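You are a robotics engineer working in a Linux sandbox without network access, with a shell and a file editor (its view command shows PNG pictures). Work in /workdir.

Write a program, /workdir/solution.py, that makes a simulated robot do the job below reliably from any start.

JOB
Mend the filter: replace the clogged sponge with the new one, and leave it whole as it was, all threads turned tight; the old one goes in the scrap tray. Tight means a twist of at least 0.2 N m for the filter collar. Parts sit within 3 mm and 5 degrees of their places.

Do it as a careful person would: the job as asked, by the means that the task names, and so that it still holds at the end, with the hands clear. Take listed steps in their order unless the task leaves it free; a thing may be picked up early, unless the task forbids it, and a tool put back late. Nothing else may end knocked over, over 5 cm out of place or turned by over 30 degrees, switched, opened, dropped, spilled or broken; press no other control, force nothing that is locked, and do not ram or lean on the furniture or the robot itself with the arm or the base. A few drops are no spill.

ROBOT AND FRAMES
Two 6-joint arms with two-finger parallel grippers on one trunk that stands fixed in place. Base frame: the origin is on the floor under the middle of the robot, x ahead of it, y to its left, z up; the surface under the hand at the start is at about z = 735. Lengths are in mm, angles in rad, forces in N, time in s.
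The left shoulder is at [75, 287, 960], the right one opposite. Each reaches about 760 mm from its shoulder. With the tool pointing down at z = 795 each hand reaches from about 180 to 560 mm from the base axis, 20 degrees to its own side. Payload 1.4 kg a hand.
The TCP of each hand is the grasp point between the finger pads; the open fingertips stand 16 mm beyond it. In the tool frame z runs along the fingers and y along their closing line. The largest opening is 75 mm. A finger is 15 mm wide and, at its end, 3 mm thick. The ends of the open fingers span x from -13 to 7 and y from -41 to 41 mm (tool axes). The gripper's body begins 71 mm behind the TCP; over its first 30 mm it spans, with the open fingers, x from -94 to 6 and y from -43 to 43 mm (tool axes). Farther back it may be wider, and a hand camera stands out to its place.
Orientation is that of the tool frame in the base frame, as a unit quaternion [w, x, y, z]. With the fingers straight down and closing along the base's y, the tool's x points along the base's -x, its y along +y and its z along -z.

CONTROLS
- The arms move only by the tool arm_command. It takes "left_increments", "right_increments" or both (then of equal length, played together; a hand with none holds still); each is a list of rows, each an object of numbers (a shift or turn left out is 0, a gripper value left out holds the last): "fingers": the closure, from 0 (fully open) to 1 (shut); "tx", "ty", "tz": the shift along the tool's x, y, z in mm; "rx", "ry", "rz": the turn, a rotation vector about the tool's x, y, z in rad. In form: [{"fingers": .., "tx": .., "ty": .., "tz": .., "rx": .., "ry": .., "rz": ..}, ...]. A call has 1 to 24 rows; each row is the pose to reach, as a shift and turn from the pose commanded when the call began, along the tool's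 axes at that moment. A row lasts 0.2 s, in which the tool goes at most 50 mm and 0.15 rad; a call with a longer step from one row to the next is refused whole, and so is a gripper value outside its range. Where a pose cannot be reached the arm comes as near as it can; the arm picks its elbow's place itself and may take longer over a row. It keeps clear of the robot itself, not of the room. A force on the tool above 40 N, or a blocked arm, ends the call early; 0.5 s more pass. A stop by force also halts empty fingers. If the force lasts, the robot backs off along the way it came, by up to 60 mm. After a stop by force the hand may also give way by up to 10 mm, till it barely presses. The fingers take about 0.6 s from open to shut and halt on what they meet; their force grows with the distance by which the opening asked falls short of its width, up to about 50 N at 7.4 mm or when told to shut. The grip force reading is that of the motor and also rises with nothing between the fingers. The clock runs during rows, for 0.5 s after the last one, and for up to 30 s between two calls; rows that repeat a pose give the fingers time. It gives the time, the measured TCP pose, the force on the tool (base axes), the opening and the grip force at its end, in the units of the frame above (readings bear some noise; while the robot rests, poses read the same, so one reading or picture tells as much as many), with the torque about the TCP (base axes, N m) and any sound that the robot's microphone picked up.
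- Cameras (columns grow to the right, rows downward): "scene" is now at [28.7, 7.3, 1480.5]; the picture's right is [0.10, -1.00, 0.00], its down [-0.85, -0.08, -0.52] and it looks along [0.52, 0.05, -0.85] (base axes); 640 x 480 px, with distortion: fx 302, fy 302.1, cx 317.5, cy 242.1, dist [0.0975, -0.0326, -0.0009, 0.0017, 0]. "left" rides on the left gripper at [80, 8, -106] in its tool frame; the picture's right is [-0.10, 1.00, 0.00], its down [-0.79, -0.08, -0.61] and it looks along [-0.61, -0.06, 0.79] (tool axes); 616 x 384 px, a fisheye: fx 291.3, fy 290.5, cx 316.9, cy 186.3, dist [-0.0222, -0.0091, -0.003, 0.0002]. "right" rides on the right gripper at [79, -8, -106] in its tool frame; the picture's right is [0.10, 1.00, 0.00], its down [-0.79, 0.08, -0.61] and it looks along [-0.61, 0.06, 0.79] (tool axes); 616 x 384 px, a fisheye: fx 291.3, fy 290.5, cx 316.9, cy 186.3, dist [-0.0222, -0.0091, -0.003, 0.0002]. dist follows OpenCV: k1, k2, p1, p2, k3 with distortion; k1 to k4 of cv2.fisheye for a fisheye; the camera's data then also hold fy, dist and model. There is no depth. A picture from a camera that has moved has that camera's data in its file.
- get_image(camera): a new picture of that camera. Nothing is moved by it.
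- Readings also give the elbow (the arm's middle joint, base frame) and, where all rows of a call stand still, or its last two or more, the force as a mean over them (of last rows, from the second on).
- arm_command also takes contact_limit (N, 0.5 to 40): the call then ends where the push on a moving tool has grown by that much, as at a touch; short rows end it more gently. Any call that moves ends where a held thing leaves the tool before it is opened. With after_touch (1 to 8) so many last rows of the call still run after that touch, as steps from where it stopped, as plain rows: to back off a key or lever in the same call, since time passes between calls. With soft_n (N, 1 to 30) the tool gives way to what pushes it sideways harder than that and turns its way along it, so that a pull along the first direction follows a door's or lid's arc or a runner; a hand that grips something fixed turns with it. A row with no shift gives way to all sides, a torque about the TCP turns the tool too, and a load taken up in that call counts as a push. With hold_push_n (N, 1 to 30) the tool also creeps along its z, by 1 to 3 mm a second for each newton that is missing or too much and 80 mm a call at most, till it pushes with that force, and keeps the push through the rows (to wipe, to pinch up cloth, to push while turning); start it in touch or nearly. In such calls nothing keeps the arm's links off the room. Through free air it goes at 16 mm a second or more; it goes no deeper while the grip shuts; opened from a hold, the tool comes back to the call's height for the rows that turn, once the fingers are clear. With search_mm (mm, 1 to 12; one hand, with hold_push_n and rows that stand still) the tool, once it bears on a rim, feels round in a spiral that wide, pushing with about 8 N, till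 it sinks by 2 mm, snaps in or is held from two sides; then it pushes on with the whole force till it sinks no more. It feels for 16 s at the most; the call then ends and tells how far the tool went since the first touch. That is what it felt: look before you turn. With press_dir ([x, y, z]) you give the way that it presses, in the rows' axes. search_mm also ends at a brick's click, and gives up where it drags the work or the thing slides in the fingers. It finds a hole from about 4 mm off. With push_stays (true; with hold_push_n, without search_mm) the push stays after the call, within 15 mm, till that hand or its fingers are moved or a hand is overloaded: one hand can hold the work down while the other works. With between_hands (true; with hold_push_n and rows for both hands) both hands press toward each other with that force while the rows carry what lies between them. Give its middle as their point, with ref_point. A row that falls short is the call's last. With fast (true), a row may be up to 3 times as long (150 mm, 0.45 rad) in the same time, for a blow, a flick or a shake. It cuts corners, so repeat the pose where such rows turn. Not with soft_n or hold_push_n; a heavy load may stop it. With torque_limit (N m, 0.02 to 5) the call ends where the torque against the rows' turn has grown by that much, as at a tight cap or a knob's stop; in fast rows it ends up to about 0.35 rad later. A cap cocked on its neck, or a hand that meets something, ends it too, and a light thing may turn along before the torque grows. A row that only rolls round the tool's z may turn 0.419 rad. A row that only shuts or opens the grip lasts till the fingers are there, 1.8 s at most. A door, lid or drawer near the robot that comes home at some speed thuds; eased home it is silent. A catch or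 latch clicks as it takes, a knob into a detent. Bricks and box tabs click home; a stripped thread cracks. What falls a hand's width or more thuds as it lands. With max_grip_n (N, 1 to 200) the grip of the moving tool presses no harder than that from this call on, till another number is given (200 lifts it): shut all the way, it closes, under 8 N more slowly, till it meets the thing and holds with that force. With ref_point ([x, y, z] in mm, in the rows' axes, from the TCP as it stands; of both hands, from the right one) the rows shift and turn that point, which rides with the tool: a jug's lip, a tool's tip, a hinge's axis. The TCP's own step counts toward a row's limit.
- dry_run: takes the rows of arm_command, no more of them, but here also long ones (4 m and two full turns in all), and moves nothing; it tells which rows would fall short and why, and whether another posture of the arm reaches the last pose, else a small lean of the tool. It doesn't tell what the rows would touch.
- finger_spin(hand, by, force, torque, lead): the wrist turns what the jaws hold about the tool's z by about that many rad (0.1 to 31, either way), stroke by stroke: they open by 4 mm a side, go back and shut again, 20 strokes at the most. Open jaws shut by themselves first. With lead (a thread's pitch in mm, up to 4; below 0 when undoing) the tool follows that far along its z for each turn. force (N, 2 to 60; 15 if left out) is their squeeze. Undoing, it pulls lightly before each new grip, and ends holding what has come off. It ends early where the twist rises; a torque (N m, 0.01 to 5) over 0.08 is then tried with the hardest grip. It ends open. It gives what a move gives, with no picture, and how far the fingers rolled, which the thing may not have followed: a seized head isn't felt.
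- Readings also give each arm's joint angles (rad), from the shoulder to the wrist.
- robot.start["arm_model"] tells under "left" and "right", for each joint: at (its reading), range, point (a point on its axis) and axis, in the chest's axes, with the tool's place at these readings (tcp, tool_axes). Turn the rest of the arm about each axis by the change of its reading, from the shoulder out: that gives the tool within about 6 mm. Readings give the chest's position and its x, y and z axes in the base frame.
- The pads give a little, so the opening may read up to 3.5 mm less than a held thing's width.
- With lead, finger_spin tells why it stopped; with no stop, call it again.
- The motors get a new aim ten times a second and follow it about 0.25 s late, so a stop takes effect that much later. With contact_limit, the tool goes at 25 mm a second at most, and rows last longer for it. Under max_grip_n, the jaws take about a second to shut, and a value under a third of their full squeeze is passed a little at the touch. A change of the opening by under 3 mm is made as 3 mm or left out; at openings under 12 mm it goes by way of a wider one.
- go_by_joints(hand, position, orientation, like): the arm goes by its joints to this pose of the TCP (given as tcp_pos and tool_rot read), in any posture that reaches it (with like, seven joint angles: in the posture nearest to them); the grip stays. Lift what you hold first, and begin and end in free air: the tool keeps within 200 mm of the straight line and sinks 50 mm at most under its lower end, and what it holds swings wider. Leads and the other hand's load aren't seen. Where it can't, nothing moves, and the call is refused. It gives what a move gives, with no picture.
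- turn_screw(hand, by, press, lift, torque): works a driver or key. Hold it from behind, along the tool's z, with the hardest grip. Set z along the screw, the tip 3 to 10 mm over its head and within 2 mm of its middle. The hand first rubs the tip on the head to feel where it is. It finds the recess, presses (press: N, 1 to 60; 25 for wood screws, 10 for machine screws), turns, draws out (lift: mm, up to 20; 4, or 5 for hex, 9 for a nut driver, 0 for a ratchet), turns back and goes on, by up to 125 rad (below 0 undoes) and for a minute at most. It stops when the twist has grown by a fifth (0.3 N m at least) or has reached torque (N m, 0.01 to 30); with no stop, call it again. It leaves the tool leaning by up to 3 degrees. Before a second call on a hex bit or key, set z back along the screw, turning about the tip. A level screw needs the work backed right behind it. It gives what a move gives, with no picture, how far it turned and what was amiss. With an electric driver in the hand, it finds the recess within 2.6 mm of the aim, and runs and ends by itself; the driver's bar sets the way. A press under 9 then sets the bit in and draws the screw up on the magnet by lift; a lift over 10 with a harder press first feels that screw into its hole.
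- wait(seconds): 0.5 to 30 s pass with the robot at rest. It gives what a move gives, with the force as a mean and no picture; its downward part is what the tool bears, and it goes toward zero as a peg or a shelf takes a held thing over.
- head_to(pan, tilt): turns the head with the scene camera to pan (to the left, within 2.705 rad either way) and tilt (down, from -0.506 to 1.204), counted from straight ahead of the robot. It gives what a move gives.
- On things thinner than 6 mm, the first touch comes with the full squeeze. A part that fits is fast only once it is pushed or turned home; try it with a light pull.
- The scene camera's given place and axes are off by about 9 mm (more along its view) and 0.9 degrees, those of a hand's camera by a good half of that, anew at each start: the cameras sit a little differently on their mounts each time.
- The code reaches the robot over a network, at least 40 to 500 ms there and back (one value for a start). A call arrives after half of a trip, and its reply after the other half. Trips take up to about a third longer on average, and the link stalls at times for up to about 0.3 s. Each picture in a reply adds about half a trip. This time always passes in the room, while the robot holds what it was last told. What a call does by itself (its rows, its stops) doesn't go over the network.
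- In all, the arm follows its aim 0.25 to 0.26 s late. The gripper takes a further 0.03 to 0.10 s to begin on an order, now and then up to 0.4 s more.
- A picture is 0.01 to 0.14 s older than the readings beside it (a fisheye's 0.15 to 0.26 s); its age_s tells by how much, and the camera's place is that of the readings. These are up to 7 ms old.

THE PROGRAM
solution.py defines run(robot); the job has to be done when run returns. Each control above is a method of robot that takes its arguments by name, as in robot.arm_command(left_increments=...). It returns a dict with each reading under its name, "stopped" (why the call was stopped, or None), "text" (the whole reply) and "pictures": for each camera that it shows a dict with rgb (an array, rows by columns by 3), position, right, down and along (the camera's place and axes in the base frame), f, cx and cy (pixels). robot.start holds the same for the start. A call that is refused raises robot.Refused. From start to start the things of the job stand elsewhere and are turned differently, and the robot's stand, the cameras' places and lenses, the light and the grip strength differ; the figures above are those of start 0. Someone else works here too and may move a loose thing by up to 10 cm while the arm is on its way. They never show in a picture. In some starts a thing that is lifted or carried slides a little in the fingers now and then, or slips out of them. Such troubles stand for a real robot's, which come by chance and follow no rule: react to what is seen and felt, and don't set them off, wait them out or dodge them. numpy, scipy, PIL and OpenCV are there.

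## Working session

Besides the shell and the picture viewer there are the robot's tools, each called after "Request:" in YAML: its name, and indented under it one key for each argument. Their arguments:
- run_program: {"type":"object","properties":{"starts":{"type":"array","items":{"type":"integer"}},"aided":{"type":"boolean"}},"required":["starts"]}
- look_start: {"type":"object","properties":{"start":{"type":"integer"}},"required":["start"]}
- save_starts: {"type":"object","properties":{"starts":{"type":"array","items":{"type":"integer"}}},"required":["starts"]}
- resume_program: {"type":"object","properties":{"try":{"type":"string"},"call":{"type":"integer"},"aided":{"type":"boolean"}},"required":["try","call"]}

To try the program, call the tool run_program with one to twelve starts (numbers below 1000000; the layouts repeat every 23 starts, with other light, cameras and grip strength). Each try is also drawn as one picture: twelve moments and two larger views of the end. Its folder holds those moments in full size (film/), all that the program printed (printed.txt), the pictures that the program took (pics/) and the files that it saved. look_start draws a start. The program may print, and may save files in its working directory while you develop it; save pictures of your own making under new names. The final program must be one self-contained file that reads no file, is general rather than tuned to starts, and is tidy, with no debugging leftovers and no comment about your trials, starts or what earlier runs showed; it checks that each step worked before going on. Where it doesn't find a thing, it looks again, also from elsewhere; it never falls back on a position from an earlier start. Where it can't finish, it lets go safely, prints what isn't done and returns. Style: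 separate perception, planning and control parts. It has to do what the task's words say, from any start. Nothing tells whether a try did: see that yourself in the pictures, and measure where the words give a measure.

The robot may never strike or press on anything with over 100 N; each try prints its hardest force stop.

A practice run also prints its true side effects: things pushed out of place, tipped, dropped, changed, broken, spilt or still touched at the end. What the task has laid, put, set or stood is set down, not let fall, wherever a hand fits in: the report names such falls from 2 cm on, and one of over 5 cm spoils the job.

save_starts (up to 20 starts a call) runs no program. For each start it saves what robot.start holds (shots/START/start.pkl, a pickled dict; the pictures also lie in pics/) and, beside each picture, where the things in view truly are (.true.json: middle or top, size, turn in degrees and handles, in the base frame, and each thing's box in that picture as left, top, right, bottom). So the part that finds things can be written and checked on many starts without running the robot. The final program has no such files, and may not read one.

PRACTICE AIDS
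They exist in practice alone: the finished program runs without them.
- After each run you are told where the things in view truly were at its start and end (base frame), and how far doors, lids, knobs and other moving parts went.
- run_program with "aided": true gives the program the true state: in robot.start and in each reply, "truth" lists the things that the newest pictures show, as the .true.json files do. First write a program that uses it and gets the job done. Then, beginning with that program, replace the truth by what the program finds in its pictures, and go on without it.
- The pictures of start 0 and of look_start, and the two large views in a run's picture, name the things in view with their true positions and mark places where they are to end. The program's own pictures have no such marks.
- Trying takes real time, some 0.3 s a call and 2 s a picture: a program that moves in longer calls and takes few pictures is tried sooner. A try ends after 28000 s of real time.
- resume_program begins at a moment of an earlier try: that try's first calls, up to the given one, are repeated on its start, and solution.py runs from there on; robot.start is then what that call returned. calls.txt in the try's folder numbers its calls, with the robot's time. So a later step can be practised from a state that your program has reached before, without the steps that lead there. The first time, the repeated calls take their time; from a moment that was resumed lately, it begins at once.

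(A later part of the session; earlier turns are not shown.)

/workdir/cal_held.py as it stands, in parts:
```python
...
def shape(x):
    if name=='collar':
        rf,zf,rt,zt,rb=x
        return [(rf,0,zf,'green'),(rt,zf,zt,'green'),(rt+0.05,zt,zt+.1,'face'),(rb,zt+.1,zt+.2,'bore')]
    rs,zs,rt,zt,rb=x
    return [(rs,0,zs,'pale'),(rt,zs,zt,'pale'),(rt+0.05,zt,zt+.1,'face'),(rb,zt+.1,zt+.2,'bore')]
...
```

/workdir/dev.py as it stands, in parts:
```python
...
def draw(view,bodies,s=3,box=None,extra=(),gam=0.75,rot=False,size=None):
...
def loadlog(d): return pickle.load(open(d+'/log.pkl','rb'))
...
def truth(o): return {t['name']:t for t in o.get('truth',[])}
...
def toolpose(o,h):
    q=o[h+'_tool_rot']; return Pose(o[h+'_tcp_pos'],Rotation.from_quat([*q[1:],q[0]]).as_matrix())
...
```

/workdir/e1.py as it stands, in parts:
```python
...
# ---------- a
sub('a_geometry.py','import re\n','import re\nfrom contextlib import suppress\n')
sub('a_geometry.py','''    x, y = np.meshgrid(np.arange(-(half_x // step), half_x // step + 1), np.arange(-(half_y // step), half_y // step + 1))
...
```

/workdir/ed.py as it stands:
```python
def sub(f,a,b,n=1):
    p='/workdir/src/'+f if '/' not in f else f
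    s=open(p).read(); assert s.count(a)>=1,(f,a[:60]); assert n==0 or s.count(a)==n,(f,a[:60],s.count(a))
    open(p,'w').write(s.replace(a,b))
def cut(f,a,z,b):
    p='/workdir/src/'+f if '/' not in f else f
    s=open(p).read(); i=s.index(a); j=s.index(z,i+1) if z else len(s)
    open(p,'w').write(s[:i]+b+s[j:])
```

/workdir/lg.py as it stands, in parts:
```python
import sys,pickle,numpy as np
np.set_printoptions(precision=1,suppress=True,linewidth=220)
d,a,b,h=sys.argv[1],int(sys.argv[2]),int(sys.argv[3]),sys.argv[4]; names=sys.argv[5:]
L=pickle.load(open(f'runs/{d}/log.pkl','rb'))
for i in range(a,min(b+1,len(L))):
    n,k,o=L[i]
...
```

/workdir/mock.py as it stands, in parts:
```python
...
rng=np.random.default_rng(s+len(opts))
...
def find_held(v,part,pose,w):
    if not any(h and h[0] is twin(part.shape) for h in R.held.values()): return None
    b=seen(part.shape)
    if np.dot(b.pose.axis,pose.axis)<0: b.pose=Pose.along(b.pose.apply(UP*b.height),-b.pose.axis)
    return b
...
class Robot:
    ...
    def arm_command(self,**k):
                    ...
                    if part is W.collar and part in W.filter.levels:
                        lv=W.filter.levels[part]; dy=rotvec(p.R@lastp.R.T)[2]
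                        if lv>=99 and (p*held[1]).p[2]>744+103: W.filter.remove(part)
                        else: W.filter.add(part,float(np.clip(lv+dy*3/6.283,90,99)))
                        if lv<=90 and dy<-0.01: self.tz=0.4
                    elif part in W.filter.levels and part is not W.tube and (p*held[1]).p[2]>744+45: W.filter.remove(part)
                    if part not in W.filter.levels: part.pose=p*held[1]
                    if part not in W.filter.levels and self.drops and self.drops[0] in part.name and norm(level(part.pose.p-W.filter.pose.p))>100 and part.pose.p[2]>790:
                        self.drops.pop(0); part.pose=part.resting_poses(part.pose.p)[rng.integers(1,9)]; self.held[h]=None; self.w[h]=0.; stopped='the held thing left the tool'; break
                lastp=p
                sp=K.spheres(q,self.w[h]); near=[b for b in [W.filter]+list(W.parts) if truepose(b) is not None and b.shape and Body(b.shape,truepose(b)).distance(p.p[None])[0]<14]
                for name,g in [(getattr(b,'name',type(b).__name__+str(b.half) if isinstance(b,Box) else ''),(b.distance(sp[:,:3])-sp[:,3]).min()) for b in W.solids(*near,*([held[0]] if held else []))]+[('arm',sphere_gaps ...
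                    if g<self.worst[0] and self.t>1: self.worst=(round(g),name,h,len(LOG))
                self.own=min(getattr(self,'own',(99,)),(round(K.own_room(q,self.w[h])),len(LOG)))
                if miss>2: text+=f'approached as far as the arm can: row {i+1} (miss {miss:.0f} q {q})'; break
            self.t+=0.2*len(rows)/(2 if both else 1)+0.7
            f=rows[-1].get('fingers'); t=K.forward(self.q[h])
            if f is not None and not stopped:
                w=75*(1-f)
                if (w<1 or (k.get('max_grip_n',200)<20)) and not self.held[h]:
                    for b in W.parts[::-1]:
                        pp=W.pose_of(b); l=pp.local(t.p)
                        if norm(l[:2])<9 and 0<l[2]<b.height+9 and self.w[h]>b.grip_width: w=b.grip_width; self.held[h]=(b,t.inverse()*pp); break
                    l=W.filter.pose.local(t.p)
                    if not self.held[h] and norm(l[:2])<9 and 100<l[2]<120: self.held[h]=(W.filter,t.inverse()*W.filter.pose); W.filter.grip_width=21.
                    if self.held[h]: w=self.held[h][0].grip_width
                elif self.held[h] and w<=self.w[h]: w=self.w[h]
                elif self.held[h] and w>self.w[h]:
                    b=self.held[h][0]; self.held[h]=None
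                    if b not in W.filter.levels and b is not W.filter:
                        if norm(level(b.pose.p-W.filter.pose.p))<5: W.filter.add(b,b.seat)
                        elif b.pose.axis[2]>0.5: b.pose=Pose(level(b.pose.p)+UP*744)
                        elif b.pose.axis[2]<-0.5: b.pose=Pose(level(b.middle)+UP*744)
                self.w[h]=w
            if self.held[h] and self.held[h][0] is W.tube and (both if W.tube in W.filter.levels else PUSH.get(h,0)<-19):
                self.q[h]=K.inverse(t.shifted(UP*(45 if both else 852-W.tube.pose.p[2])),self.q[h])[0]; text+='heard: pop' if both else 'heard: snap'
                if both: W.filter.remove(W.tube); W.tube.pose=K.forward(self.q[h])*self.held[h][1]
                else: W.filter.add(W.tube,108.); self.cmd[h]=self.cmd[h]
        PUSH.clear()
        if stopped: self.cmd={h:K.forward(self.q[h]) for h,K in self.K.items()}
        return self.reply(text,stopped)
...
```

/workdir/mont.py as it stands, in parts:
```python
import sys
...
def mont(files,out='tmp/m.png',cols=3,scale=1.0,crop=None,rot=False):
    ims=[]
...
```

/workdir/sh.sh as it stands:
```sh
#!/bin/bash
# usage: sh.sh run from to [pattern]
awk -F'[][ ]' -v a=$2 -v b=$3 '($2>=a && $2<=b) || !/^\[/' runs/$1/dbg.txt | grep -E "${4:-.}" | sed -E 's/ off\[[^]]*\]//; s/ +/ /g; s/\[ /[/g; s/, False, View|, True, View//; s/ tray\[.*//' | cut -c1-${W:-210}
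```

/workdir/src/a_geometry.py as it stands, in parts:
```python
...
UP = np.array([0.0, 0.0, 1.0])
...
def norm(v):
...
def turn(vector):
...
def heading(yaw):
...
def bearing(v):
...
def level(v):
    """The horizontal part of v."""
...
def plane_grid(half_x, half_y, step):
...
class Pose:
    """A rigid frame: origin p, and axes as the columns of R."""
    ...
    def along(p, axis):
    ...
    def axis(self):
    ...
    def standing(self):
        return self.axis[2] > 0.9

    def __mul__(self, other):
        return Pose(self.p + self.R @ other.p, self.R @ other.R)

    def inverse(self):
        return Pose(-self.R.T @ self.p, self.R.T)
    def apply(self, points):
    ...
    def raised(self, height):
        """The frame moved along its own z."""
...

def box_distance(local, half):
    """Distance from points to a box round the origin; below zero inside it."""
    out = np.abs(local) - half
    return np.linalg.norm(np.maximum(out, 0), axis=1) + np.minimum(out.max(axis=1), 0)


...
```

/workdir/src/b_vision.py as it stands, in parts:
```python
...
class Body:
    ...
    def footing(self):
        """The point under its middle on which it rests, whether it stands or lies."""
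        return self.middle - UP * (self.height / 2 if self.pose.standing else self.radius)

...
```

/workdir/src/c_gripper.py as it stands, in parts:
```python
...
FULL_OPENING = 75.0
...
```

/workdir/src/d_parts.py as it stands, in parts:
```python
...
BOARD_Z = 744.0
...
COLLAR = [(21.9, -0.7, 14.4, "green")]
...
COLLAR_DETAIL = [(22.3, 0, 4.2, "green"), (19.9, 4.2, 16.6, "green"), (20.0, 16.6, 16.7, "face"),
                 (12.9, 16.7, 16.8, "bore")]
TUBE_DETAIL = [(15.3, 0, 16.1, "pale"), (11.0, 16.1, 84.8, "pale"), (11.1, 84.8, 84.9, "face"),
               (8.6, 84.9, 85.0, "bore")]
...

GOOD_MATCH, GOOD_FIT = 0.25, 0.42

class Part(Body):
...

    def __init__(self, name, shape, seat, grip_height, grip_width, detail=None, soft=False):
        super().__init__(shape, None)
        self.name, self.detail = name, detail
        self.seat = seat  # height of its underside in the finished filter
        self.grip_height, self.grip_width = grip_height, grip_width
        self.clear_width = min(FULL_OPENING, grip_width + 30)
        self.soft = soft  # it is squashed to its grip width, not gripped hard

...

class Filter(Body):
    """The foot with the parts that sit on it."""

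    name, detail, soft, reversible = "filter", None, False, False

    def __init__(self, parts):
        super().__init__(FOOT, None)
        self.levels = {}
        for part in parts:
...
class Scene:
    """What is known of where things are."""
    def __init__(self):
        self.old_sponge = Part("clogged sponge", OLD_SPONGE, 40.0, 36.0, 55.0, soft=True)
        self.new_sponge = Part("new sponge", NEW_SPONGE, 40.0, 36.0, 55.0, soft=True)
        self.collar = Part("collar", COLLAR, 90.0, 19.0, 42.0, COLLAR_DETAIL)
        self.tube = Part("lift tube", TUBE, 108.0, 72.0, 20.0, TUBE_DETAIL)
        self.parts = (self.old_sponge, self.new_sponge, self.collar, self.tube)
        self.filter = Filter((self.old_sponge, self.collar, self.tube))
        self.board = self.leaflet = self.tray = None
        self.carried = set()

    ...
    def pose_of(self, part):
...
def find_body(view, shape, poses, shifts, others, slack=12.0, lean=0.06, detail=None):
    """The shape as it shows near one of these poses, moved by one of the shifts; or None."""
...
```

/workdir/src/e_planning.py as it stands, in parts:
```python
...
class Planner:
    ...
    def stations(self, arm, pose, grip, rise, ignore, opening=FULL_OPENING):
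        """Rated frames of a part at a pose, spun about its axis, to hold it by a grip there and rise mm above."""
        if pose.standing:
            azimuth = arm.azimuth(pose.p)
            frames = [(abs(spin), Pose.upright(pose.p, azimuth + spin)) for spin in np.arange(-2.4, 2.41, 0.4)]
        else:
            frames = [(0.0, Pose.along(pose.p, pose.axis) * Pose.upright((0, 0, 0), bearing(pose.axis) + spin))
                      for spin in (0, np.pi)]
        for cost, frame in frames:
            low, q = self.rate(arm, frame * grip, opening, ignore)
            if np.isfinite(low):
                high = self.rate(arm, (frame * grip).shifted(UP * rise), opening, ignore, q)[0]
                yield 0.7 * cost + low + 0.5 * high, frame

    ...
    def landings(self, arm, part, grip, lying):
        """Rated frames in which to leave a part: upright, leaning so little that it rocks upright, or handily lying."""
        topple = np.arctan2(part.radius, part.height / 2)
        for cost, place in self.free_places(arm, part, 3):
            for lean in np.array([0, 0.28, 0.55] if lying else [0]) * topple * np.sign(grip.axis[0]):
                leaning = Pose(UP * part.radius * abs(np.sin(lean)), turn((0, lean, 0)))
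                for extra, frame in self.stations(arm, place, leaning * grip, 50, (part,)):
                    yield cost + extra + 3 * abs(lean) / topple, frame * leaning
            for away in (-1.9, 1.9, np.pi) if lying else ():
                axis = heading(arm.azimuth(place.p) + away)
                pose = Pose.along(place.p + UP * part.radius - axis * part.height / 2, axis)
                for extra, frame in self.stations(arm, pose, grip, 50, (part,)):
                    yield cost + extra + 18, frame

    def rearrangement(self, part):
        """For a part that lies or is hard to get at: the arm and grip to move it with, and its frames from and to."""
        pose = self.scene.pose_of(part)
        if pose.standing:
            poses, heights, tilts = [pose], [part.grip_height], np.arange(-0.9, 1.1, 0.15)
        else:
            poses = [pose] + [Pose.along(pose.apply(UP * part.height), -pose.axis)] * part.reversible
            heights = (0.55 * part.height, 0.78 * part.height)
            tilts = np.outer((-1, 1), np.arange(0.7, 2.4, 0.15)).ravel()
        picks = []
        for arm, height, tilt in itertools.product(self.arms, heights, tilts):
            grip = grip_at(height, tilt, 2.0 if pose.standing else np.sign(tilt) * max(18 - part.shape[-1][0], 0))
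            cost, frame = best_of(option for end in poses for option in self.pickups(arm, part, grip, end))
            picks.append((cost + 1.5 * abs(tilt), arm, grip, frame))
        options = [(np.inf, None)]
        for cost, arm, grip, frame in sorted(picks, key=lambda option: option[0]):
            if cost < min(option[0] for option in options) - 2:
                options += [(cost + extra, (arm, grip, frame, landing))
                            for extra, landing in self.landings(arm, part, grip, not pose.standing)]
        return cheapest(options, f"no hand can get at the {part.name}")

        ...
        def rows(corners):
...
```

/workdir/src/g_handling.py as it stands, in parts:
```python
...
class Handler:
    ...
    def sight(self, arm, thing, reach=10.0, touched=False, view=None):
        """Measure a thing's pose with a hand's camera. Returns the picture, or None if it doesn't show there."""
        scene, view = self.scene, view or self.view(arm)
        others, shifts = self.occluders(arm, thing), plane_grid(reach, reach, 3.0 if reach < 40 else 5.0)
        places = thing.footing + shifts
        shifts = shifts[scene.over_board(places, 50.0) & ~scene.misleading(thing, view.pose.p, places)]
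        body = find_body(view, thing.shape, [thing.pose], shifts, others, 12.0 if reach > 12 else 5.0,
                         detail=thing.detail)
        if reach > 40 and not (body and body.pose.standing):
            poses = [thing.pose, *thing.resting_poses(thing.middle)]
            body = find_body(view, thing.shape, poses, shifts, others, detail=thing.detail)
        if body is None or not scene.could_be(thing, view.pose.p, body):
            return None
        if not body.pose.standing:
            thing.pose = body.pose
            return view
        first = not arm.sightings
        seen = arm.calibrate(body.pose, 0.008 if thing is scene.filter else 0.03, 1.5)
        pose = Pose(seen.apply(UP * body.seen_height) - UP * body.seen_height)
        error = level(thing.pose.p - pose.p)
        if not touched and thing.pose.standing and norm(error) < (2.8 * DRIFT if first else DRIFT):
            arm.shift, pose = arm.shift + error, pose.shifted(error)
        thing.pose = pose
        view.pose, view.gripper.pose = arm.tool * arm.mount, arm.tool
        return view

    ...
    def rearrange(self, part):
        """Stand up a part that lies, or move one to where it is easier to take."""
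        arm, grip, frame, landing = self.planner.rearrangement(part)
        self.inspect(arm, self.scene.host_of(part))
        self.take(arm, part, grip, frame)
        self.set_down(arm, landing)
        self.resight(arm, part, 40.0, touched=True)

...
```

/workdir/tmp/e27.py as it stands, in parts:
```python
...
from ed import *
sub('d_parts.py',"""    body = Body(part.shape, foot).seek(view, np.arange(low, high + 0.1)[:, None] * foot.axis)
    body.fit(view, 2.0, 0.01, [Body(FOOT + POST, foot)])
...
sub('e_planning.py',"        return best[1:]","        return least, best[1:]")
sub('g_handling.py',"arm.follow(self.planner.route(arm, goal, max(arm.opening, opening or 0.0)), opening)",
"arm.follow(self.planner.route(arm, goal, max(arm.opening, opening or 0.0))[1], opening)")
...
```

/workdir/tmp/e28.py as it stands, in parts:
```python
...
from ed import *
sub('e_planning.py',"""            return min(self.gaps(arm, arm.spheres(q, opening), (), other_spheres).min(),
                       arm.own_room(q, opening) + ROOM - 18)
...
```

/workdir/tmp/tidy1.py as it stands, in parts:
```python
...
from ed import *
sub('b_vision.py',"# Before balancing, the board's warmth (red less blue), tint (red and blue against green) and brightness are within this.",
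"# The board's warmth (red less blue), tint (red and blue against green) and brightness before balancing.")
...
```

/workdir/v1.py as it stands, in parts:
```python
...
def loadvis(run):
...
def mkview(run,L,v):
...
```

```bash
cd /workdir && W=230 ./sh.sh 030_start186 135 222 | grep -v "= settle" | sed -n '1,12p;24,60p' | cut -c1-200; echo; W=200 ./sh.sh 030_start187 40 56 | head -12; W=200 ./sh.sh 030_start187 388 410 | grep -v "= settle" | head -30
```

```text
[135 319s] DROP clogged sponge [345.2 -48.8 887.2] filter [338.2 -97.2 745.2]
[136 320s] TEXT ['heard: thud']
[138 324s] TROUBLE in set_down : the held thing left the tool
[138 324s] recover()
[140 325s] held clogged sponge w 55.3 None rel[8.3 48. 166.8] true[-9. 144. 25.] clogged[328,60,769]y103t180
[141 327s] retrieve(clogged sponge)
[141 327s] inspect(left, filter)
[143 330s] = sight(left, filter, 135.00) ok Body([337. -95.2 743.2]/[0.1 -0.2] m0.80 q0.85) -> [338.2 -97.2 743.6] sh[0.8 -16.6] foot[337,-84,805]y-119t0
[143 330s] level clogged sponge None m0.00 q0.07 [0.6 0.5 106.8] foot[337,-84,805]y-119t0 clogged[328,60,769]y103t180
[143 330s] search(clogged sponge)
[145 336s] = spot(View, clogged sponge) True Body([335.6 46.5 745.1]/[-1. 0.] m0.73 q0.84) -> [336.1 46.6 744. ]/[0. 0.]
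[145 336s] inspect(left, clogged sponge)
[159 364s] = sight(left, clogged sponge, 6.00) ok Body([333.6 44.9 743.4]/[0.9 -0.6] m0.76 q0.79) -> [333.9 44.8 743.5] sh[2.2 -12.4] clogged[328,60,769]y103t180
[160 367s] TEXT ['stopped in row 2 (left hand): the held thing left the tool; the commanded pose is now the measured one']
[160 367s] = clasp(left, clogged sponge) l [331.4 45.4 779.7] F[0.2 -0.1 0.6] T[-3 0 -4] w53.4 g1.2
[162 370s] held clogged sponge w 53.2 q0.83 [-0.2 0.2 0. ]/[0.2 -0.6] rel[-5.1 143.5 76.3] true[-10. 145. 76.] clogged[327,61,820]y103t179
[162 370s] set_down(left, [475.1 127.5 748. ]/[0. 0.], 45.00)
[164 374s] held clogged sponge w 53.2 q0.81 [-0.3 0.2 0.1]/[0.2 -0.4] rel[133. 228.6 71. ] true[128. 228. 72.] clogged[465,144,816]y100t180
[166 379s] TEXT ['stopped in row 9 (left hand): the force on the tool passed its limit at 40 N (the readings are from after the stop); the commanded pose is now the measured one']
[166 379s] TROUBLE in set_down : stopped in row 9 (left hand): the force on the tool passed its limit at 40 N (the readings are from after the stop); the commanded pose is now the measured one
[166 379s] recover()
[168 381s] held clogged sponge w 53.4 q0.74 [-0. -0.1 0.8]/[0.1 0. ] rel[137.7 228.9 28.4] true[133. 230. 31.] clogged[470,146,775]y99t179
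[169 385s] scrap_old_sponge()
[169 385s] set_down(left, [475.1 127.5 748. ]/[0. 0.], 45.00)
[171 388s] held clogged sponge w 53.4 q0.81 [0.8 0. -0.1]/[-3. -0.1] rel[129.9 224.5 70. ] true[125. 225. 71.] clogged[462,141,815]y99t178
[176 398s] = set_down l [466.3 127.8 831.7] F[0.9 0.9 -1.7] T[0 -6 1] w75.0 g0.1 foot[337,-84,805]y-119t0 new[443,-258,769]y96t0 collar[484,-126,752]y-122t0 tube[267,57,786]y-124t0 clogged[467,143,773
[177 398s] = sight(left, clogged sponge, 24.00) ok Body([471.7 131.2 746.4]/[1.2 -1.1] m0.78 q0.80) -> [473.2 129.9 745.6] sh[2.2 -12.4] clogged[467,143,773]y99t180
[177 398s] inspect(left, clogged sponge)
[179 402s] = sight(left, clogged sponge, 135.00) ok Body([472.3 131.8 745.4]/[0.4 -0.6] m0.70 q0.79) -> [473.2 129.9 744.9] sh[3.7 -14.2] clogged[467,143,773]y99t180
[179 402s] tray [475.1 110. 744. ]/[0. 0.] 0.76
[179 402s] fit_new_sponge()
[179 402s] = transfer(new sponge, (0.25, 0.40, 0.10, 0.55, -0.05, 0.70, -0.20, 0.85, -0.32)) (right, [-3.5 0. 36. ]/[14.2 0. ])
[179 402s] inspect(right, new sponge)
[182 410s] = sight(right, new sponge, 135.00) ok Body([449.2 -274.7 740.8]/[-0. -0.] m0.96 q0.89) -> [451.5 -276.8 742. ] sh[0.4 -15.4] new[443,-258,769]y96t0
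[182 410s] = transfer(new sponge, (0.25, 0.40, 0.10, 0.55, -0.05, 0.70, -0.20, 0.85, -0.32)) (right, [-3.5 0. 36. ]/[14.2 0. ])
[182 410s] take(right, new sponge, [-3.5 0. 36. ]/[14.2 0. ])
[184 415s] = sight(right, new sponge, 24.00) ok Body([451.7 -275.6 742.2]/[0.2 -0. ] m0.96 q0.89) -> [451.5 -276.8 742.6] sh[1.2 -16.5] new[443,-258,769]y96t0
[187 420s] = sight(right, new sponge, 6.00) ok Body([451.5 -274.7 742.3]/[-0.3 0.2] m0.96 q0.88) -> [449.9 -274.7 742.9] sh[1.2 -16.5] new[443,-258,769]y96t0
[188 423s] TEXT ['stopped in row 2 (right hand): the held thing left the tool; the commanded pose is now the measured one']
[188 423s] = clasp(right, new sponge) r [446.7 -277.3 779.8] F[0.9 -0.6 -0.6] T[-4 -1 -2] w54.9 g0.8
[190 426s] held new sponge w 54.9 q0.82 [0.3 -0. 0.4]/[-0.4 0.4] rel[109.8 -180. 75. ] true[105. -176. 75.] new[442,-260,819]y96t1
[190 426s] thread_on(right, [338.2 -97.2 783.6]/[0. 0.], 106, 35.00)
[191 430s] DROP new sponge [335.6 -93.3 926.3] filter [338.2 -97.2 743.6]
[193 433s] TEXT ['heard: thud']
[194 434s] TROUBLE in thread_on : the held thing left the tool
[194 434s] recover()
[196 435s] held new sponge w 54.9 None rel[-2.3 3.5 207.3] true[-145. 44. -673.] new[192,-40,71]y76t0
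[197 438s] retrieve(new sponge)
[197 438s] inspect(left, filter)

[40 96s] DROP lift tube [324.1 -179.3 916.3] filter [351.7 -97. 744.2]
[41 97s] TEXT ['heard: thud']
[42 99s] TEXT ['heard: thud']
[43 100s] TROUBLE in set_down : the held thing left the tool
[43 100s] recover()
[45 101s] held lift tube w 0.0 None rel[-26.8 -83.5 215. ] true[-329. -62. -685.] tube[17,-174,59]y-99t93
[46 103s] retrieve(lift tube)
[46 103s] inspect(left, filter)
[49 113s] = sight(left, filter, 135.00) ok Body([354.6 -97.8 740.7]/[-0.2 0.3] m0.82 q0.82) -> [351.7 -97. 741.8] sh[2.2 21.6] foot[346,-112,805]y-91t0
[49 113s] level lift tube None m0.00 q0.09 [0.7 -1.1 116. ] foot[346,-112,805]y-91t0 tube[17,-174,59]y-99t93
[49 113s] search(lift tube)
[51 120s] = spot(View, lift tube) False Body([603. -184.4 756.3]/[2.2 3.6] m0.60 q0.28) -> None
[389 901s] = sight(right, filter, 15.00) ok Body([368.4 -100.8 744.3]/[0.1 -0.5] m0.89 q0.82) -> [368.7 -101.5 744.2] sh[-11.7 10.6] foot[370,-115,805]y-154t0
[389 901s] level collar 90.27 m0.00 q0.69 [0.4 -0.2 91.6] foot[370,-115,805]y-154t0 collar[370,-115,842]y157t0
[390 904s] fit_tube()
[390 904s] = transfer(lift tube, (0.18, 0.30, 0.45)) None
[390 904s] inspect(right, lift tube)
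[392 907s] = sight(right, lift tube, 135.00) MISSED Body([209.8 -154.2 846.6]/[-2.5 -57. ] m0.00 q0.53) -> [166.9 -32. 776.5] sh[-11.7 10.6] 
[394 912s] = sight(right, lift tube, 135.00) MISSED None -> [166.9 -32. 776.5] sh[-11.7 10.6] 
[394 912s] TROUBLE in inspect : the lift tube can't be made out
[394 912s] recover()
[395 914s] retrieve(lift tube)
[395 914s] inspect(right, filter)
[397 919s] = sight(right, filter, 135.00) ok Body([372.6 -102.3 742.9]/[0.1 -0. ] m0.88 q0.81) -> [368.7 -101.5 743.4] sh[-16.8 10.8] foot[370,-115,805]y-154t0
[397 919s] level lift tube None m0.00 q0.14 [-0.9 -1.7 113.2] foot[370,-115,805]y-154t0 tube[17,-174,59]y-99t93
[397 919s] search(lift tube)
[399 923s] = spot(View, lift tube) False Body([470.3 159. 743.6]/[-4.3 -0.8] m0.50 q0.58) -> None
[401 931s] = spot(View, lift tube) True Body([162.4 -41.8 764.3]/[1.7 57.2] m0.53 q0.42) -> [160.9 -39.6 762.4]/[1.7 57.2]
[401 931s] inspect(left, lift tube)
[405 947s] = sight(left, lift tube, 135.00) ok Body([167.6 -77.9 780.3]/[1.6 56.8] m0.00 q0.46) -> [167.6 -77.9 780.3] sh[4.1 24.7] 
[405 947s] fit_tube()
[405 947s] = transfer(lift tube, (0.18, 0.30, 0.45)) None
[405 947s] inspect(left, lift tube)
[407 951s] = sight(left, lift tube, 135.00) ok Body([167.1 -103.4 779.6]/[2.4 56.9] m0.00 q0.45) -> [167.1 -103.4 779.6] sh[4.1 24.7] 
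[407 951s] = transfer(lift tube, (0.18, 0.30, 0.45)) None
[407 951s] rearrange(lift tube)
[407 951s] TROUBLE in rearrangement : no hand can get at the lift tube
[407 951s] recover()
[408 955s] fit_tube()
[408 955s] = transfer(lift tube, (0.18, 0.30, 0.45)) None
[408 955s] inspect(right, lift tube)
```

```bash
cd /workdir && ./py mont.py 2 0.9 $(ls runs/030_start186/film/* | tail -1) $(ls runs/030_start187/film/* | tail -1)
```

```text
(no output)
```

View /workdir/tmp/m.png

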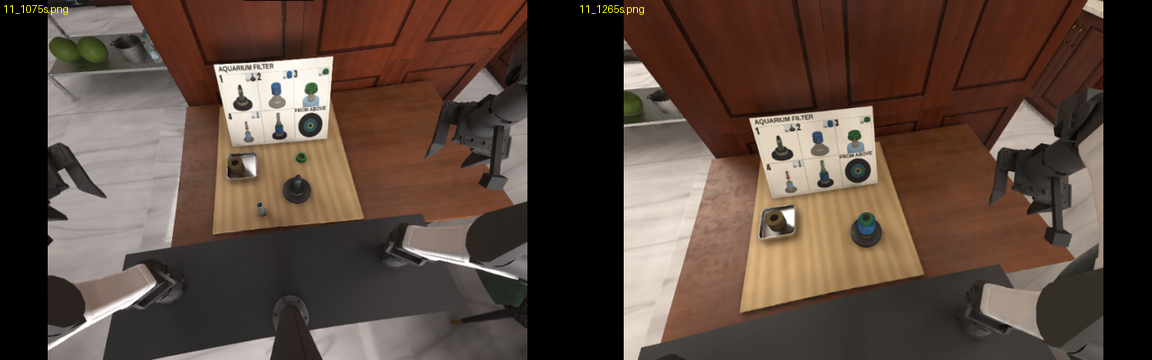

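```bash
cd /workdir && cat > an30.py <<'E'
from dev import *
def track(run,name,a=0,b=9999):
    L=loadlog('runs/'+run); last=None
    for i,(n,k,o) in enumerate(L):
        t=truth(o).get(name)
        if t and a<=i<=b:
            c=np.array(t.get('centre',t.get('top')))
            if last is None or norm(c-last)>1.5: print(run,name,i,c,t['yaw'],t.get('tilt'))
            last=c
if __name__=='__main__': track(sys.argv[1],sys.argv[2],*map(int,sys.argv[3:]))
E
./py an30.py 030_start186 'airlift scrap'; ./py an30.py 030_start192 'airlift scrap'; W=260 ./sh.sh 030_start192 135 160 "tray|set_down|held|TEXT"; W=200 ./sh.sh 030_start190 140 152 "held|TROUBLE|TEXT|clasp";  W=200 ./sh.sh 030_start192 200 210 "held|TROUBLE|TEXT|clasp|sight"; W=200 ./sh.sh 030_start194 238 252 "held|TROUBLE|TEXT|clasp"; ./py lg.py 030_start186 164 168 left
```

```text
030_start186 airlift scrap 0 [470. 136. 748.] -92.0 None
030_start186 airlift scrap 166 [472. 116. 748.] -92.0 None
030_start186 airlift scrap 175 [472. 121. 748.] -92.0 None
030_start192 airlift scrap 0 [397. 299. 748.] -88.0 None
030_start192 airlift scrap 151 [397. 288. 748.] -90.0 None
[144 337s] TEXT ['stopped in row 2 (left hand): the held thing left the tool; the commanded pose is now the measured one']
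[146 341s] held clogged sponge w 55.2 q0.80 [-0.5 -0.4 -0.1]/[0.5 0.2] rel[0.2 0.5 169.1] true[2. -1. 168.] clogged[413,79,912]y-88t2
[146 341s] set_down(left, [395.3 316.4 748. ]/[0. 0.], 45.00)
[148 346s] held clogged sponge w 55.2 q0.83 [0.2 -0.5 -0.2]/[0.1 0.2] rel[-15.9 225.2 73.3] true[-16. 219. 73.] clogged[395,299,817]y-54t2
[153 358s] = set_down l [387.5 318.8 841.5] F[0. -0.2 -1. ] T[2 0 5] w75.0 g0.1 foot[411,80,805]y-88t0 new[295,60,769]y24t0 collar[303,0,752]y14t0 tube[280,-56,786]y-153t0 clogged[395,302,773]y-43t0
[156 362s] tray [390.3 306.4 744. ]/[0. 0.] 0.74
[143 338s] = clasp(left, clogged sponge) l [246.3 151.6 819.2] F[0.5 2. 0.3] T[2 2 -3] w55.2 g1.7
[144 343s] TEXT ['stopped in row 18 (left hand): the held thing left the tool; the commanded pose is now the measured one']
[146 344s] held clogged sponge w 54.5 None rel[1.3 -0.3 172.3] true[1. 0. 65.] clogged[255,160,809]y-57t0
[148 349s] held clogged sponge w 54.5 None rel[-41. 214.9 73.7] true[1. 0. 65.] clogged[255,160,809]y-57t0
[148 349s] TROUBLE in set_down : the clogged sponge slipped out of the fingers
[150 351s] held clogged sponge w 54.5 None rel[-40.8 214.4 73.7] true[1. 0. 65.] clogged[255,160,809]y-57t0
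[200 450s] TROUBLE in set_down : the held thing left the tool
[202 451s] held new sponge w 55.0 None rel[-105.6 18.3 138.4] true[-102. 13. 29.] new[309,93,773]y132t90
[206 461s] = sight(left, filter, 24.00) ok Body([417.7 84.2 746.2]/[-3. 2.6] m0.67 q0.60) -> [408.4 91.2 744.6] sh[-23.2 8.8] foot[411,80,805]y-88t0
[206 461s] held new sponge w 55.0 None rel[-8.1 2.2 170.4] true[-102. 13. 29.] new[309,93,773]y132t90
[206 461s] TROUBLE in thread_on : the new sponge slipped out of the fingers
[208 463s] held new sponge w 55.0 None rel[-8.1 2.5 170.3] true[-102. 13. 29.] new[309,93,773]y132t90
[244 493s] TEXT ['stopped in row 2 (right hand): the held thing left the tool; the commanded pose is now the measured one']
[244 493s] = clasp(right, new sponge) r [311.8 23.4 782.2] F[-0.5 -2.3 0.8] T[8 -1 3] w52.4 g1.5
[246 496s] held new sponge w 54.7 None rel[-98.4 153. 74.5] true[-93. 150. 25.] new[301,31,769]y-177t0
[248 500s] held new sponge w 54.7 None rel[1.9 -0.4 175.4] true[-93. 150. 25.] new[301,31,769]y-177t0
[248 500s] TROUBLE in thread_on : the new sponge slipped out of the fingers
[250 502s] held new sponge w 54.7 None rel[1.9 -0.5 175.2] true[-93. 150. 25.] new[301,31,769]y-177t0
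164 get_image {'camera': 'left'} 
165 arm {'left_increments': 6} f None t377.0 [466.5 140.1 798.8] w 53.2 g 0.1 F [-2.1  0.8  0.9] T [ 7. -2. -2.]  
166 arm {'left_increments': 10} f None t379.4 [468.5 142.8 783.5] w 53.2 g 0.8 F [-0.4  0.1 -0.2] T [ 1. -4.  2.] stopped in row 9 (left hand): the force on the tool passed its limit at 40 N (the readings are from after the stop); the commanded pose is now the measured one 
167 arm {'left_increments': 2} f None t380.6 [468.6 142.8 783.5] w 53.4 g 1.1 F [ 0.2 -0.1 -0.5] T [ 9. -2. -2.]  
168 get_image {'camera': 'left'} 
```

```bash
cd /workdir && cat > an31.py <<'E'
from dev import *
L=loadlog('runs/'+sys.argv[1]); h=sys.argv[4]
for i in range(int(sys.argv[2]),int(sys.argv[3])+1):
    n,k,o=L[i]; T=truth(o)
    print(i,n[:3],o.get(h+'_tcp_pos'),o.get(h+'_grip_width'),o.get(h+'_wrist_force'),[(x[:4],T[x].get('centre',T[x].get('top')),T[x].get('tilt')) for x in ('airlift scrap','clogged sponge') if x in T], (h+'_tool_rot') in o and (toolpose(o,h).R[:,1],toolpose(o,h).R[:,2]))
E
./py an31.py 030_start192 148 153 left; ./py an31.py 030_start186 164 175 left | cut -c1-190; grep -c . runs/029_start165/calls.txt; grep -v -E "arm_command$|get_image$|wait$" runs/029_start165/calls.txt | head; ./py mont.py 2 1 runs/030_start192/im_148.jpg runs/030_start186/im_168.jpg
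```

```text
148 get None None None [('airl', [397.0, 299.0, 748.0], None), ('clog', [395.0, 299.0, 817.0], 2)] False
149 arm [392.5, 298.7, 792.6] 55.2 [-0.8, 0.3, -0.2] [('airl', [397.0, 299.0, 748.0], None), ('clog', [394.0, 299.0, 786.0], 2)] (array([-0.08,  1.  , -0.03]), array([ 0.19, -0.02, -0.98]))
150 arm [392.1, 298.0, 776.7] 55.2 [1.6, 0.9, 0.7] [('airl', [397.0, 299.0, 748.0], None), ('clog', [393.0, 299.0, 773.0], 0)] (array([-0.08,  1.  , -0.03]), array([ 0.19, -0.02, -0.98]))
151 arm [391.4, 300.4, 776.8] 55.2 [-1.4, -0.3, -1.2] [('airl', [397.0, 288.0, 748.0], None), ('clog', [395.0, 302.0, 773.0], 0)] (array([-0.08,  1.  , -0.02]), array([ 0.19, -0.  , -0.98]))
152 arm [390.9, 300.8, 776.9] 75.0 [-0.8, 0.0, -1.0] [('airl', [397.0, 288.0, 748.0], None), ('clog', [395.0, 302.0, 773.0], 0)] (array([-0.08,  1.  , -0.02]), array([ 0.19, -0.  , -0.98]))
153 arm [392.1, 301.4, 836.5] 75.0 [0.0, -0.2, -1.0] [('airl', [397.0, 288.0, 748.0], None), ('clog', [395.0, 302.0, 773.0], 0)] (array([-0.08,  1.  , -0.02]), array([ 0.18, -0.  , -0.98]))
164 get None None None [('airl', [470.0, 136.0, 748.0], None), ('clog', [465.0, 144.0, 816.0], 180)] False
165 arm [466.5, 140.1, 798.8] 53.2 [-2.1, 0.8, 0.9] [('airl', [470.0, 136.0, 748.0], None), ('clog', [468.0, 142.0, 789.0], 179)] (array([ 0.34,  0.94, -0.02]), array([ 0.24, -0.1 , -0.97]))
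166 arm [468.5, 142.8, 783.5] 53.2 [-0.4, 0.1, -0.2] [('airl', [472.0, 116.0, 748.0], None), ('clog', [470.0, 146.0, 775.0], 179)] (array([ 0.34,  0.94, -0.  ]), array([ 0.24, -0.09, -0.97])
167 arm [468.6, 142.8, 783.5] 53.4 [0.2, -0.1, -0.5] [('airl', [472.0, 116.0, 748.0], None), ('clog', [470.0, 146.0, 775.0], 179)] (array([ 0.34,  0.94, -0.  ]), array([ 0.24, -0.09, -0.97])
168 get None None None [('airl', [472.0, 116.0, 748.0], None), ('clog', [470.0, 146.0, 775.0], 179)] False
169 arm [466.6, 144.2, 876.5] 53.4 [4.3, -1.7, -1.1] [('airl', [472.0, 116.0, 748.0], None), ('clog', [467.0, 146.0, 867.0], 178)] (array([ 0.34,  0.94, -0.  ]), array([ 0.22, -0.08, -0.97])
170 arm [461.2, 138.5, 824.1] 53.4 [-0.4, 0.1, 0.5] [('airl', [472.0, 116.0, 748.0], None), ('clog', [462.0, 141.0, 815.0], 178)] (array([ 0.34,  0.94, -0.02]), array([ 0.22, -0.1 , -0.97]))
171 get None None None [('airl', [472.0, 116.0, 748.0], None), ('clog', [462.0, 141.0, 815.0], 178)] False
172 arm [469.9, 136.7, 798.5] 53.4 [-3.3, 1.9, 1.6] [('airl', [472.0, 116.0, 748.0], None), ('clog', [470.0, 138.0, 789.0], 179)] (array([ 0.34,  0.94, -0.02]), array([ 0.2 , -0.09, -0.98]))
173 arm [465.8, 137.6, 781.7] 53.4 [-2.0, 0.6, 1.8] [('airl', [472.0, 116.0, 748.0], None), ('clog', [467.0, 139.0, 773.0], 180)] (array([ 0.34,  0.94, -0.02]), array([ 0.19, -0.09, -0.98]))
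174 arm [465.7, 137.0, 782.1] 53.2 [1.4, -0.2, 1.3] [('airl', [472.0, 116.0, 748.0], None), ('clog', [467.0, 139.0, 773.0], 180)] (array([ 0.35,  0.94, -0.02]), array([ 0.19, -0.09, -0.98]))
175 arm [465.5, 136.5, 782.1] 75.0 [0.9, 0.3, -0.7] [('airl', [472.0, 121.0, 748.0], None), ('clog', [467.0, 143.0, 773.0], 180)] (array([ 0.35,  0.94, -0.02]), array([ 0.19, -0.09, -0.98]))
319
```

View /workdir/tmp/m.png

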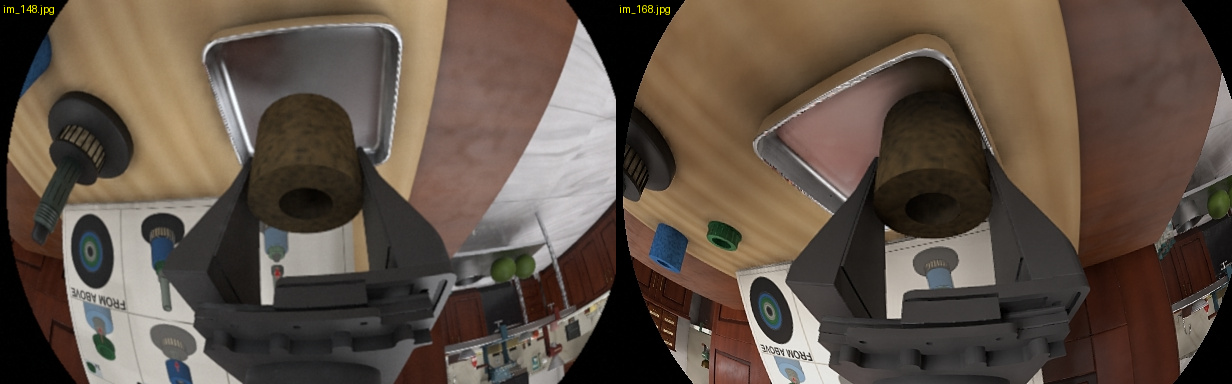

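```bash
cd /workdir && cat > t_flip.py <<'E'
from v1 import *
FL=turn((0,np.pi,0))
UNDER=[(22.3,-0.1,0,"face"),(12.9,-0.2,-0.1,"bore")]
def both(view,pose,others,det):
    out=[]
    for p in (Pose(pose.p),Pose(pose.p+UP*15.5,FL)):
        b=find_body(view,COLLAR,[p],plane_grid(9,9,3.),others,detail=det)
        out.append(b)
    return out
ims=[]; rows={0:[],1:[]}
for run in ['030_start189']+[d.split('/')[1] for d in sorted(glob.glob('runs/02[78]*')+glob.glob('runs/030*')) if '189' not in d]:
    L,V=loadvis(run)
    for v in V:
        if v['name']!='find_body' or v['tool'] is None: continue
        a,k=pickle.loads(v['args']); b=pickle.loads(v['out'])
        if a[0][0][3]!='green' or b is None or not b.pose.standing: continue
        flipped=int(run=='030_start189' and v['i']>205)
        view=mkview(run,L,v); r=[norm(view.pose.p-b.pose.p)]
        for det in (COLLAR_DETAIL,COLLAR_DETAIL+UNDER):
            bs=both(view,b.pose,a[3],det); r+=[x.quality if x else 0 for x in bs]
        rows[flipped].append(r)
        if flipped: print(v['i'],np.array(r)); ims.append(draw(view,[bs[1] or b],size=250))
        elif run=='030_start189' and len(ims)<4: ims.append(draw(view,[bs[0] or b],size=250))
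A=np.array(rows[0])
for lo,hi in ((0,190),(190,280),(280,999)):
    m=(A[:,0]>lo)&(A[:,0]<hi); print(lo,m.sum(),'up',np.percentile(A[m,3],[0,5,50]),'flip-up',np.percentile(A[m,4]-A[m,3],[50,90,98,100]))
mont(ims,cols=4)
E
./py t_flip.py
```

```text
212 [316.11   0.56   0.86   0.55   0.82]
214 [316.43   0.58   0.85   0.57   0.82]
216 [152.8    0.51   0.84   0.51   0.79]
219 [135.62   0.55   0.83   0.55   0.75]
0 102 up [0.78 0.79 0.82] flip-up [-0.27 -0.24 -0.22 -0.21]
190 8 up [0.82 0.82 0.84] flip-up [-0.26 -0.21 -0.19 -0.19]
280 40 up [0.79 0.82 0.83] flip-up [-0.14 -0.1  -0.09 -0.09]
```

View /workdir/tmp/m.png

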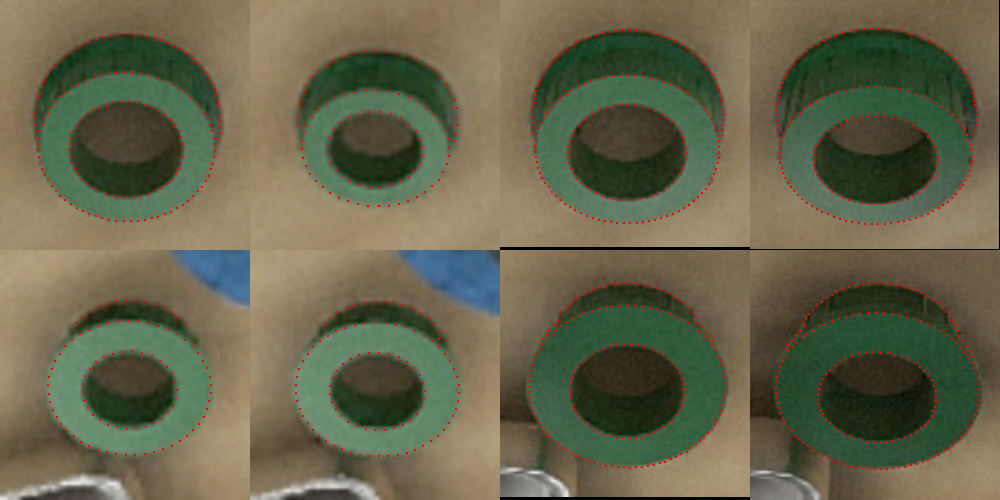

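```bash
cd /workdir && cat > tmp/e.py <<'E'
from ed import *
sub('a_geometry.py','''        return self.axis[2] > 0.9
''','''        return self.axis[2] > 0.9

    @property
    def lying(self):
        return abs(self.axis[2]) <= 0.9
''')
sub('a_geometry.py','''def box_distance(''','''UPSIDE_DOWN = Pose(R=turn((0, np.pi, 0)))


def box_distance(''')
sub('b_vision.py','(self.height / 2 if self.pose.standing else self.radius)','(self.radius if self.pose.lying else self.height / 2)')
sub('d_parts.py','''                 (12.9, 16.7, 16.8, "bore")]
TUBE_DETAIL''','''                 (12.9, 16.7, 16.8, "bore"), (12.9, -0.1, 0, "bore")]
TUBE_DETAIL''')
cut('d_parts.py','    def __init__(self, name, shape, seat,','class Filter(','''    def __init__(self, name, shape, seat, grip_height, grip_width, detail=None, slope=0.0, soft=False):
        super().__init__(shape, None)
        self.name, self.detail = name, detail
        self.seat = seat  # height of its underside in the finished filter
        self.grip_height, self.grip_width = grip_height, grip_width
        self.clear_width = min(FULL_OPENING, grip_width + 30)
        self.slope = slope  # of its axis when it lies on its side
        self.soft = soft  # it is squashed to its grip width, not gripped hard
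        self.reversible = soft  # a sponge is the same either way up

    def lying_at(self, point, yaw):
        middle = level(point) + UP * (BOARD_Z + self.radius)
        return Pose.along(middle - heading(yaw) * self.height / 2, heading(yaw) + UP * self.slope)

    def resting_poses(self, point):
        """The ways in which it can stand or lie on the board at a point. A flat ring may land upside down, too."""
        upright = Pose(level(point) + UP * BOARD_Z)
        lying = [self.lying_at(point, yaw) for yaw in np.arange(0, np.pi if self.reversible else 2 * np.pi, np.pi / 8)]
        return [upright] + lying + [upright.raised(self.height) * UPSIDE_DOWN] * (self.height < self.radius)


''')
sub('d_parts.py','42.0, COLLAR_DETAIL)','42.0, COLLAR_DETAIL, -0.19)')
sub('d_parts.py','20.0, TUBE_DETAIL)','20.0, TUBE_DETAIL, -0.06)')
sub('d_parts.py','GOOD_MATCH, GOOD_FIT = 0.25, 0.42','GOOD_MATCH, GOOD_FIT, SURE_FIT = 0.25, 0.42, 0.68')
cut('e_planning.py','''        if pose.standing:
            azimuth = arm.azimuth(pose.p)
            frames''','        for cost, frame in frames:','''        if pose.lying:
            frames = [(0.0, Pose.along(pose.p, pose.axis) * Pose.upright((0, 0, 0), bearing(pose.axis) + spin))
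                      for spin in (0, np.pi)]
        else:
            azimuth, way_up = arm.azimuth(pose.p), Pose() if pose.standing else UPSIDE_DOWN
            frames = [(abs(spin), Pose.upright(pose.p, azimuth + spin) * way_up) for spin in np.arange(-2.4, 2.41, 0.4)]
''')
sub('e_planning.py','''                axis = heading(arm.azimuth(place.p) + away)
                pose = Pose.along(place.p + UP * part.radius - axis * part.height / 2, axis)
''','''                pose = part.lying_at(place.p, arm.azimuth(place.p) + away)
''')
cut('e_planning.py','''        """For a part that lies or is hard''','        picks = []','''        """For a part that isn't upright or is hard to get at: an arm and a grip to move it, and its frames from and to.

        One that is upside down can only be brought onto its side at first.
        """
        pose = self.scene.pose_of(part)
        poses = [pose] + [Pose.along(pose.apply(UP * part.height), -pose.axis)] * (part.reversible and pose.lying)
        if pose.standing:
            heights, tilts = [part.grip_height], np.arange(-0.9, 1.1, 0.15)
        elif pose.lying:
            heights, tilts = (0.55 * part.height, 0.78 * part.height), np.outer((-1, 1), np.arange(0.7, 2.4, 0.15))
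        else:
            heights, tilts = [-3.0], np.outer((-1, 1), np.arange(2.2, 2.7, 0.06))
''')
sub('e_planning.py','itertools.product(self.arms, heights, tilts):','itertools.product(self.arms, heights, tilts.ravel()):')
sub('g_handling.py','not (body and body.pose.standing):','not (body and body.pose.standing and body.quality > SURE_FIT):')
sub('g_handling.py','"""Stand up a part that lies, or move one','"""Turn a part that isn\'t upright, or move one')
# mock
sub('/workdir/mock.py',"part.pose=part.resting_poses(part.pose.p)[rng.integers(1,9)]","part.pose=part.resting_poses(part.pose.p)[-1 if part is W.collar else rng.integers(1,9)]")
sub('/workdir/mock.py',"if norm(l[:2])<9 and 0<l[2]<b.height+9","if norm(l[:2])<9 and -6<l[2]<b.height+9")
sub('/workdir/mock.py',"elif b.pose.axis[2]<-0.5: b.pose","elif b.pose.axis[2]<-0.5 and b.reversible: b.pose")
sub('/workdir/mock.py',"    if np.dot(b.pose.axis,pose.axis)<0:","    if part.reversible and np.dot(b.pose.axis,pose.axis)<0:")
E
./py tmp/e.py 2>&1 || PYTHONPATH=. ./py tmp/e.py; ./py lint.py | grep -v 'const _'; for s in 0 2 5 6; do ./py mock.py $s drop:collar 2>&1 | tail -1; grep -E "rearrangement|TROUBLE" tmp/mock$s.txt | sed -E 's/ +/ /g' | cut -c1-200; done
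```

```text
0 sim 635s cpu 56s calls 322 troubles 1 worst (-1, 'filter', 'right', 19) own (63, 191) q3 0.74 {'new sponge': 40.0, 'collar': 90.0, 'lift tube': 108.0} tray [ 0.1 -0.1]
[106 225s] TROUBLE in set_down : the held thing left the tool
[164 324s] = rearrangement(collar) (right, [ 0. 0. -3.]/[-39.5 -0. ], [355.7 -26.5 758.4]/[0. 0.], [368.8 -97.3 765.9]/[-45.1 33.7])
[187 371s] = rearrangement(collar) (right, [ 0. 0. 11.2]/[-52.3 -0. ], [368.7 -97.5 760.8]/[-45.1 33.7], [363. -93. 757.9]/[-35.7 7.3])
Still running in the background as job /tmp/bash_jobs.1000/991fac946e83 (pid 11873).
```

```bash
cd /workdir && cat > t_wide.py <<'E'
from v1 import *
from multiprocessing import Pool
def one(run):
    L,V=loadvis(run); out=[]; sc=Scene()
    for v in V:
        if v['name']!='find_body' or v['tool'] is None: continue
        a,k=pickle.loads(v['args']); b=pickle.loads(v['out'])
        if a[0][0][3]=='dark' or b is None or len(a[1])>1 or not b.pose.standing or np.abs(a[2]).max()<60: continue
        th=next(p for p in sc.parts if p.shape[0][3]==a[0][0][3]); th.pose=a[1][0]
        c=find_body(mkview(run,L,v),th.shape,[th.pose,*th.resting_poses(th.middle)],a[2],a[3],detail=th.detail)
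        out.append((th.name,b.quality,c is not None and c.pose.standing,run,v['i'],c and c.quality))
    return out
if __name__=='__main__':
    runs=[d.split('/')[1] for d in sorted(glob.glob('runs/02[6-8]*')+glob.glob('runs/030*')) if glob.glob(d+'/vis.pkl') and glob.glob(d+'/im_005.jpg')]
    with Pool(2) as p: R=sum(p.map(one,runs),[])
    for n in sorted({r[0] for r in R}):
        A=np.array([r[1:3] for r in R if r[0]==n],float); print(n,len(A),np.percentile(A[:,0],[0,5,50]),'unsure',(A[:,0]<SURE_FIT).sum(),'not standing',(A[:,1]==0).sum())
    for r in R:
        if not r[2]: print(r)
E
./py t_wide.py
```

```text
clogged sponge 37 [0.63 0.74 0.79] unsure 1 not standing 0
collar 43 [0.53 0.79 0.83] unsure 2 not standing 4
lift tube 34 [0.56 0.64 0.76] unsure 2 not standing 0
new sponge 55 [0.75 0.87 0.89] unsure 0 not standing 1
('new sponge', 0.7527098780512004, np.False_, '027_start120', 156, 0.7620945851840931)
('collar', 0.8342410621748029, np.False_, '027_start136', 187, 0.7348601380110639)
('collar', 0.5347178963605694, np.False_, '030_start189', 212, 0.8408807377211194)
('collar', 0.5591441183015914, np.False_, '030_start189', 214, 0.838524218675)
('collar', 0.8168179117639097, np.False_, '030_start194', 124, 0.7371158936068081)
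```

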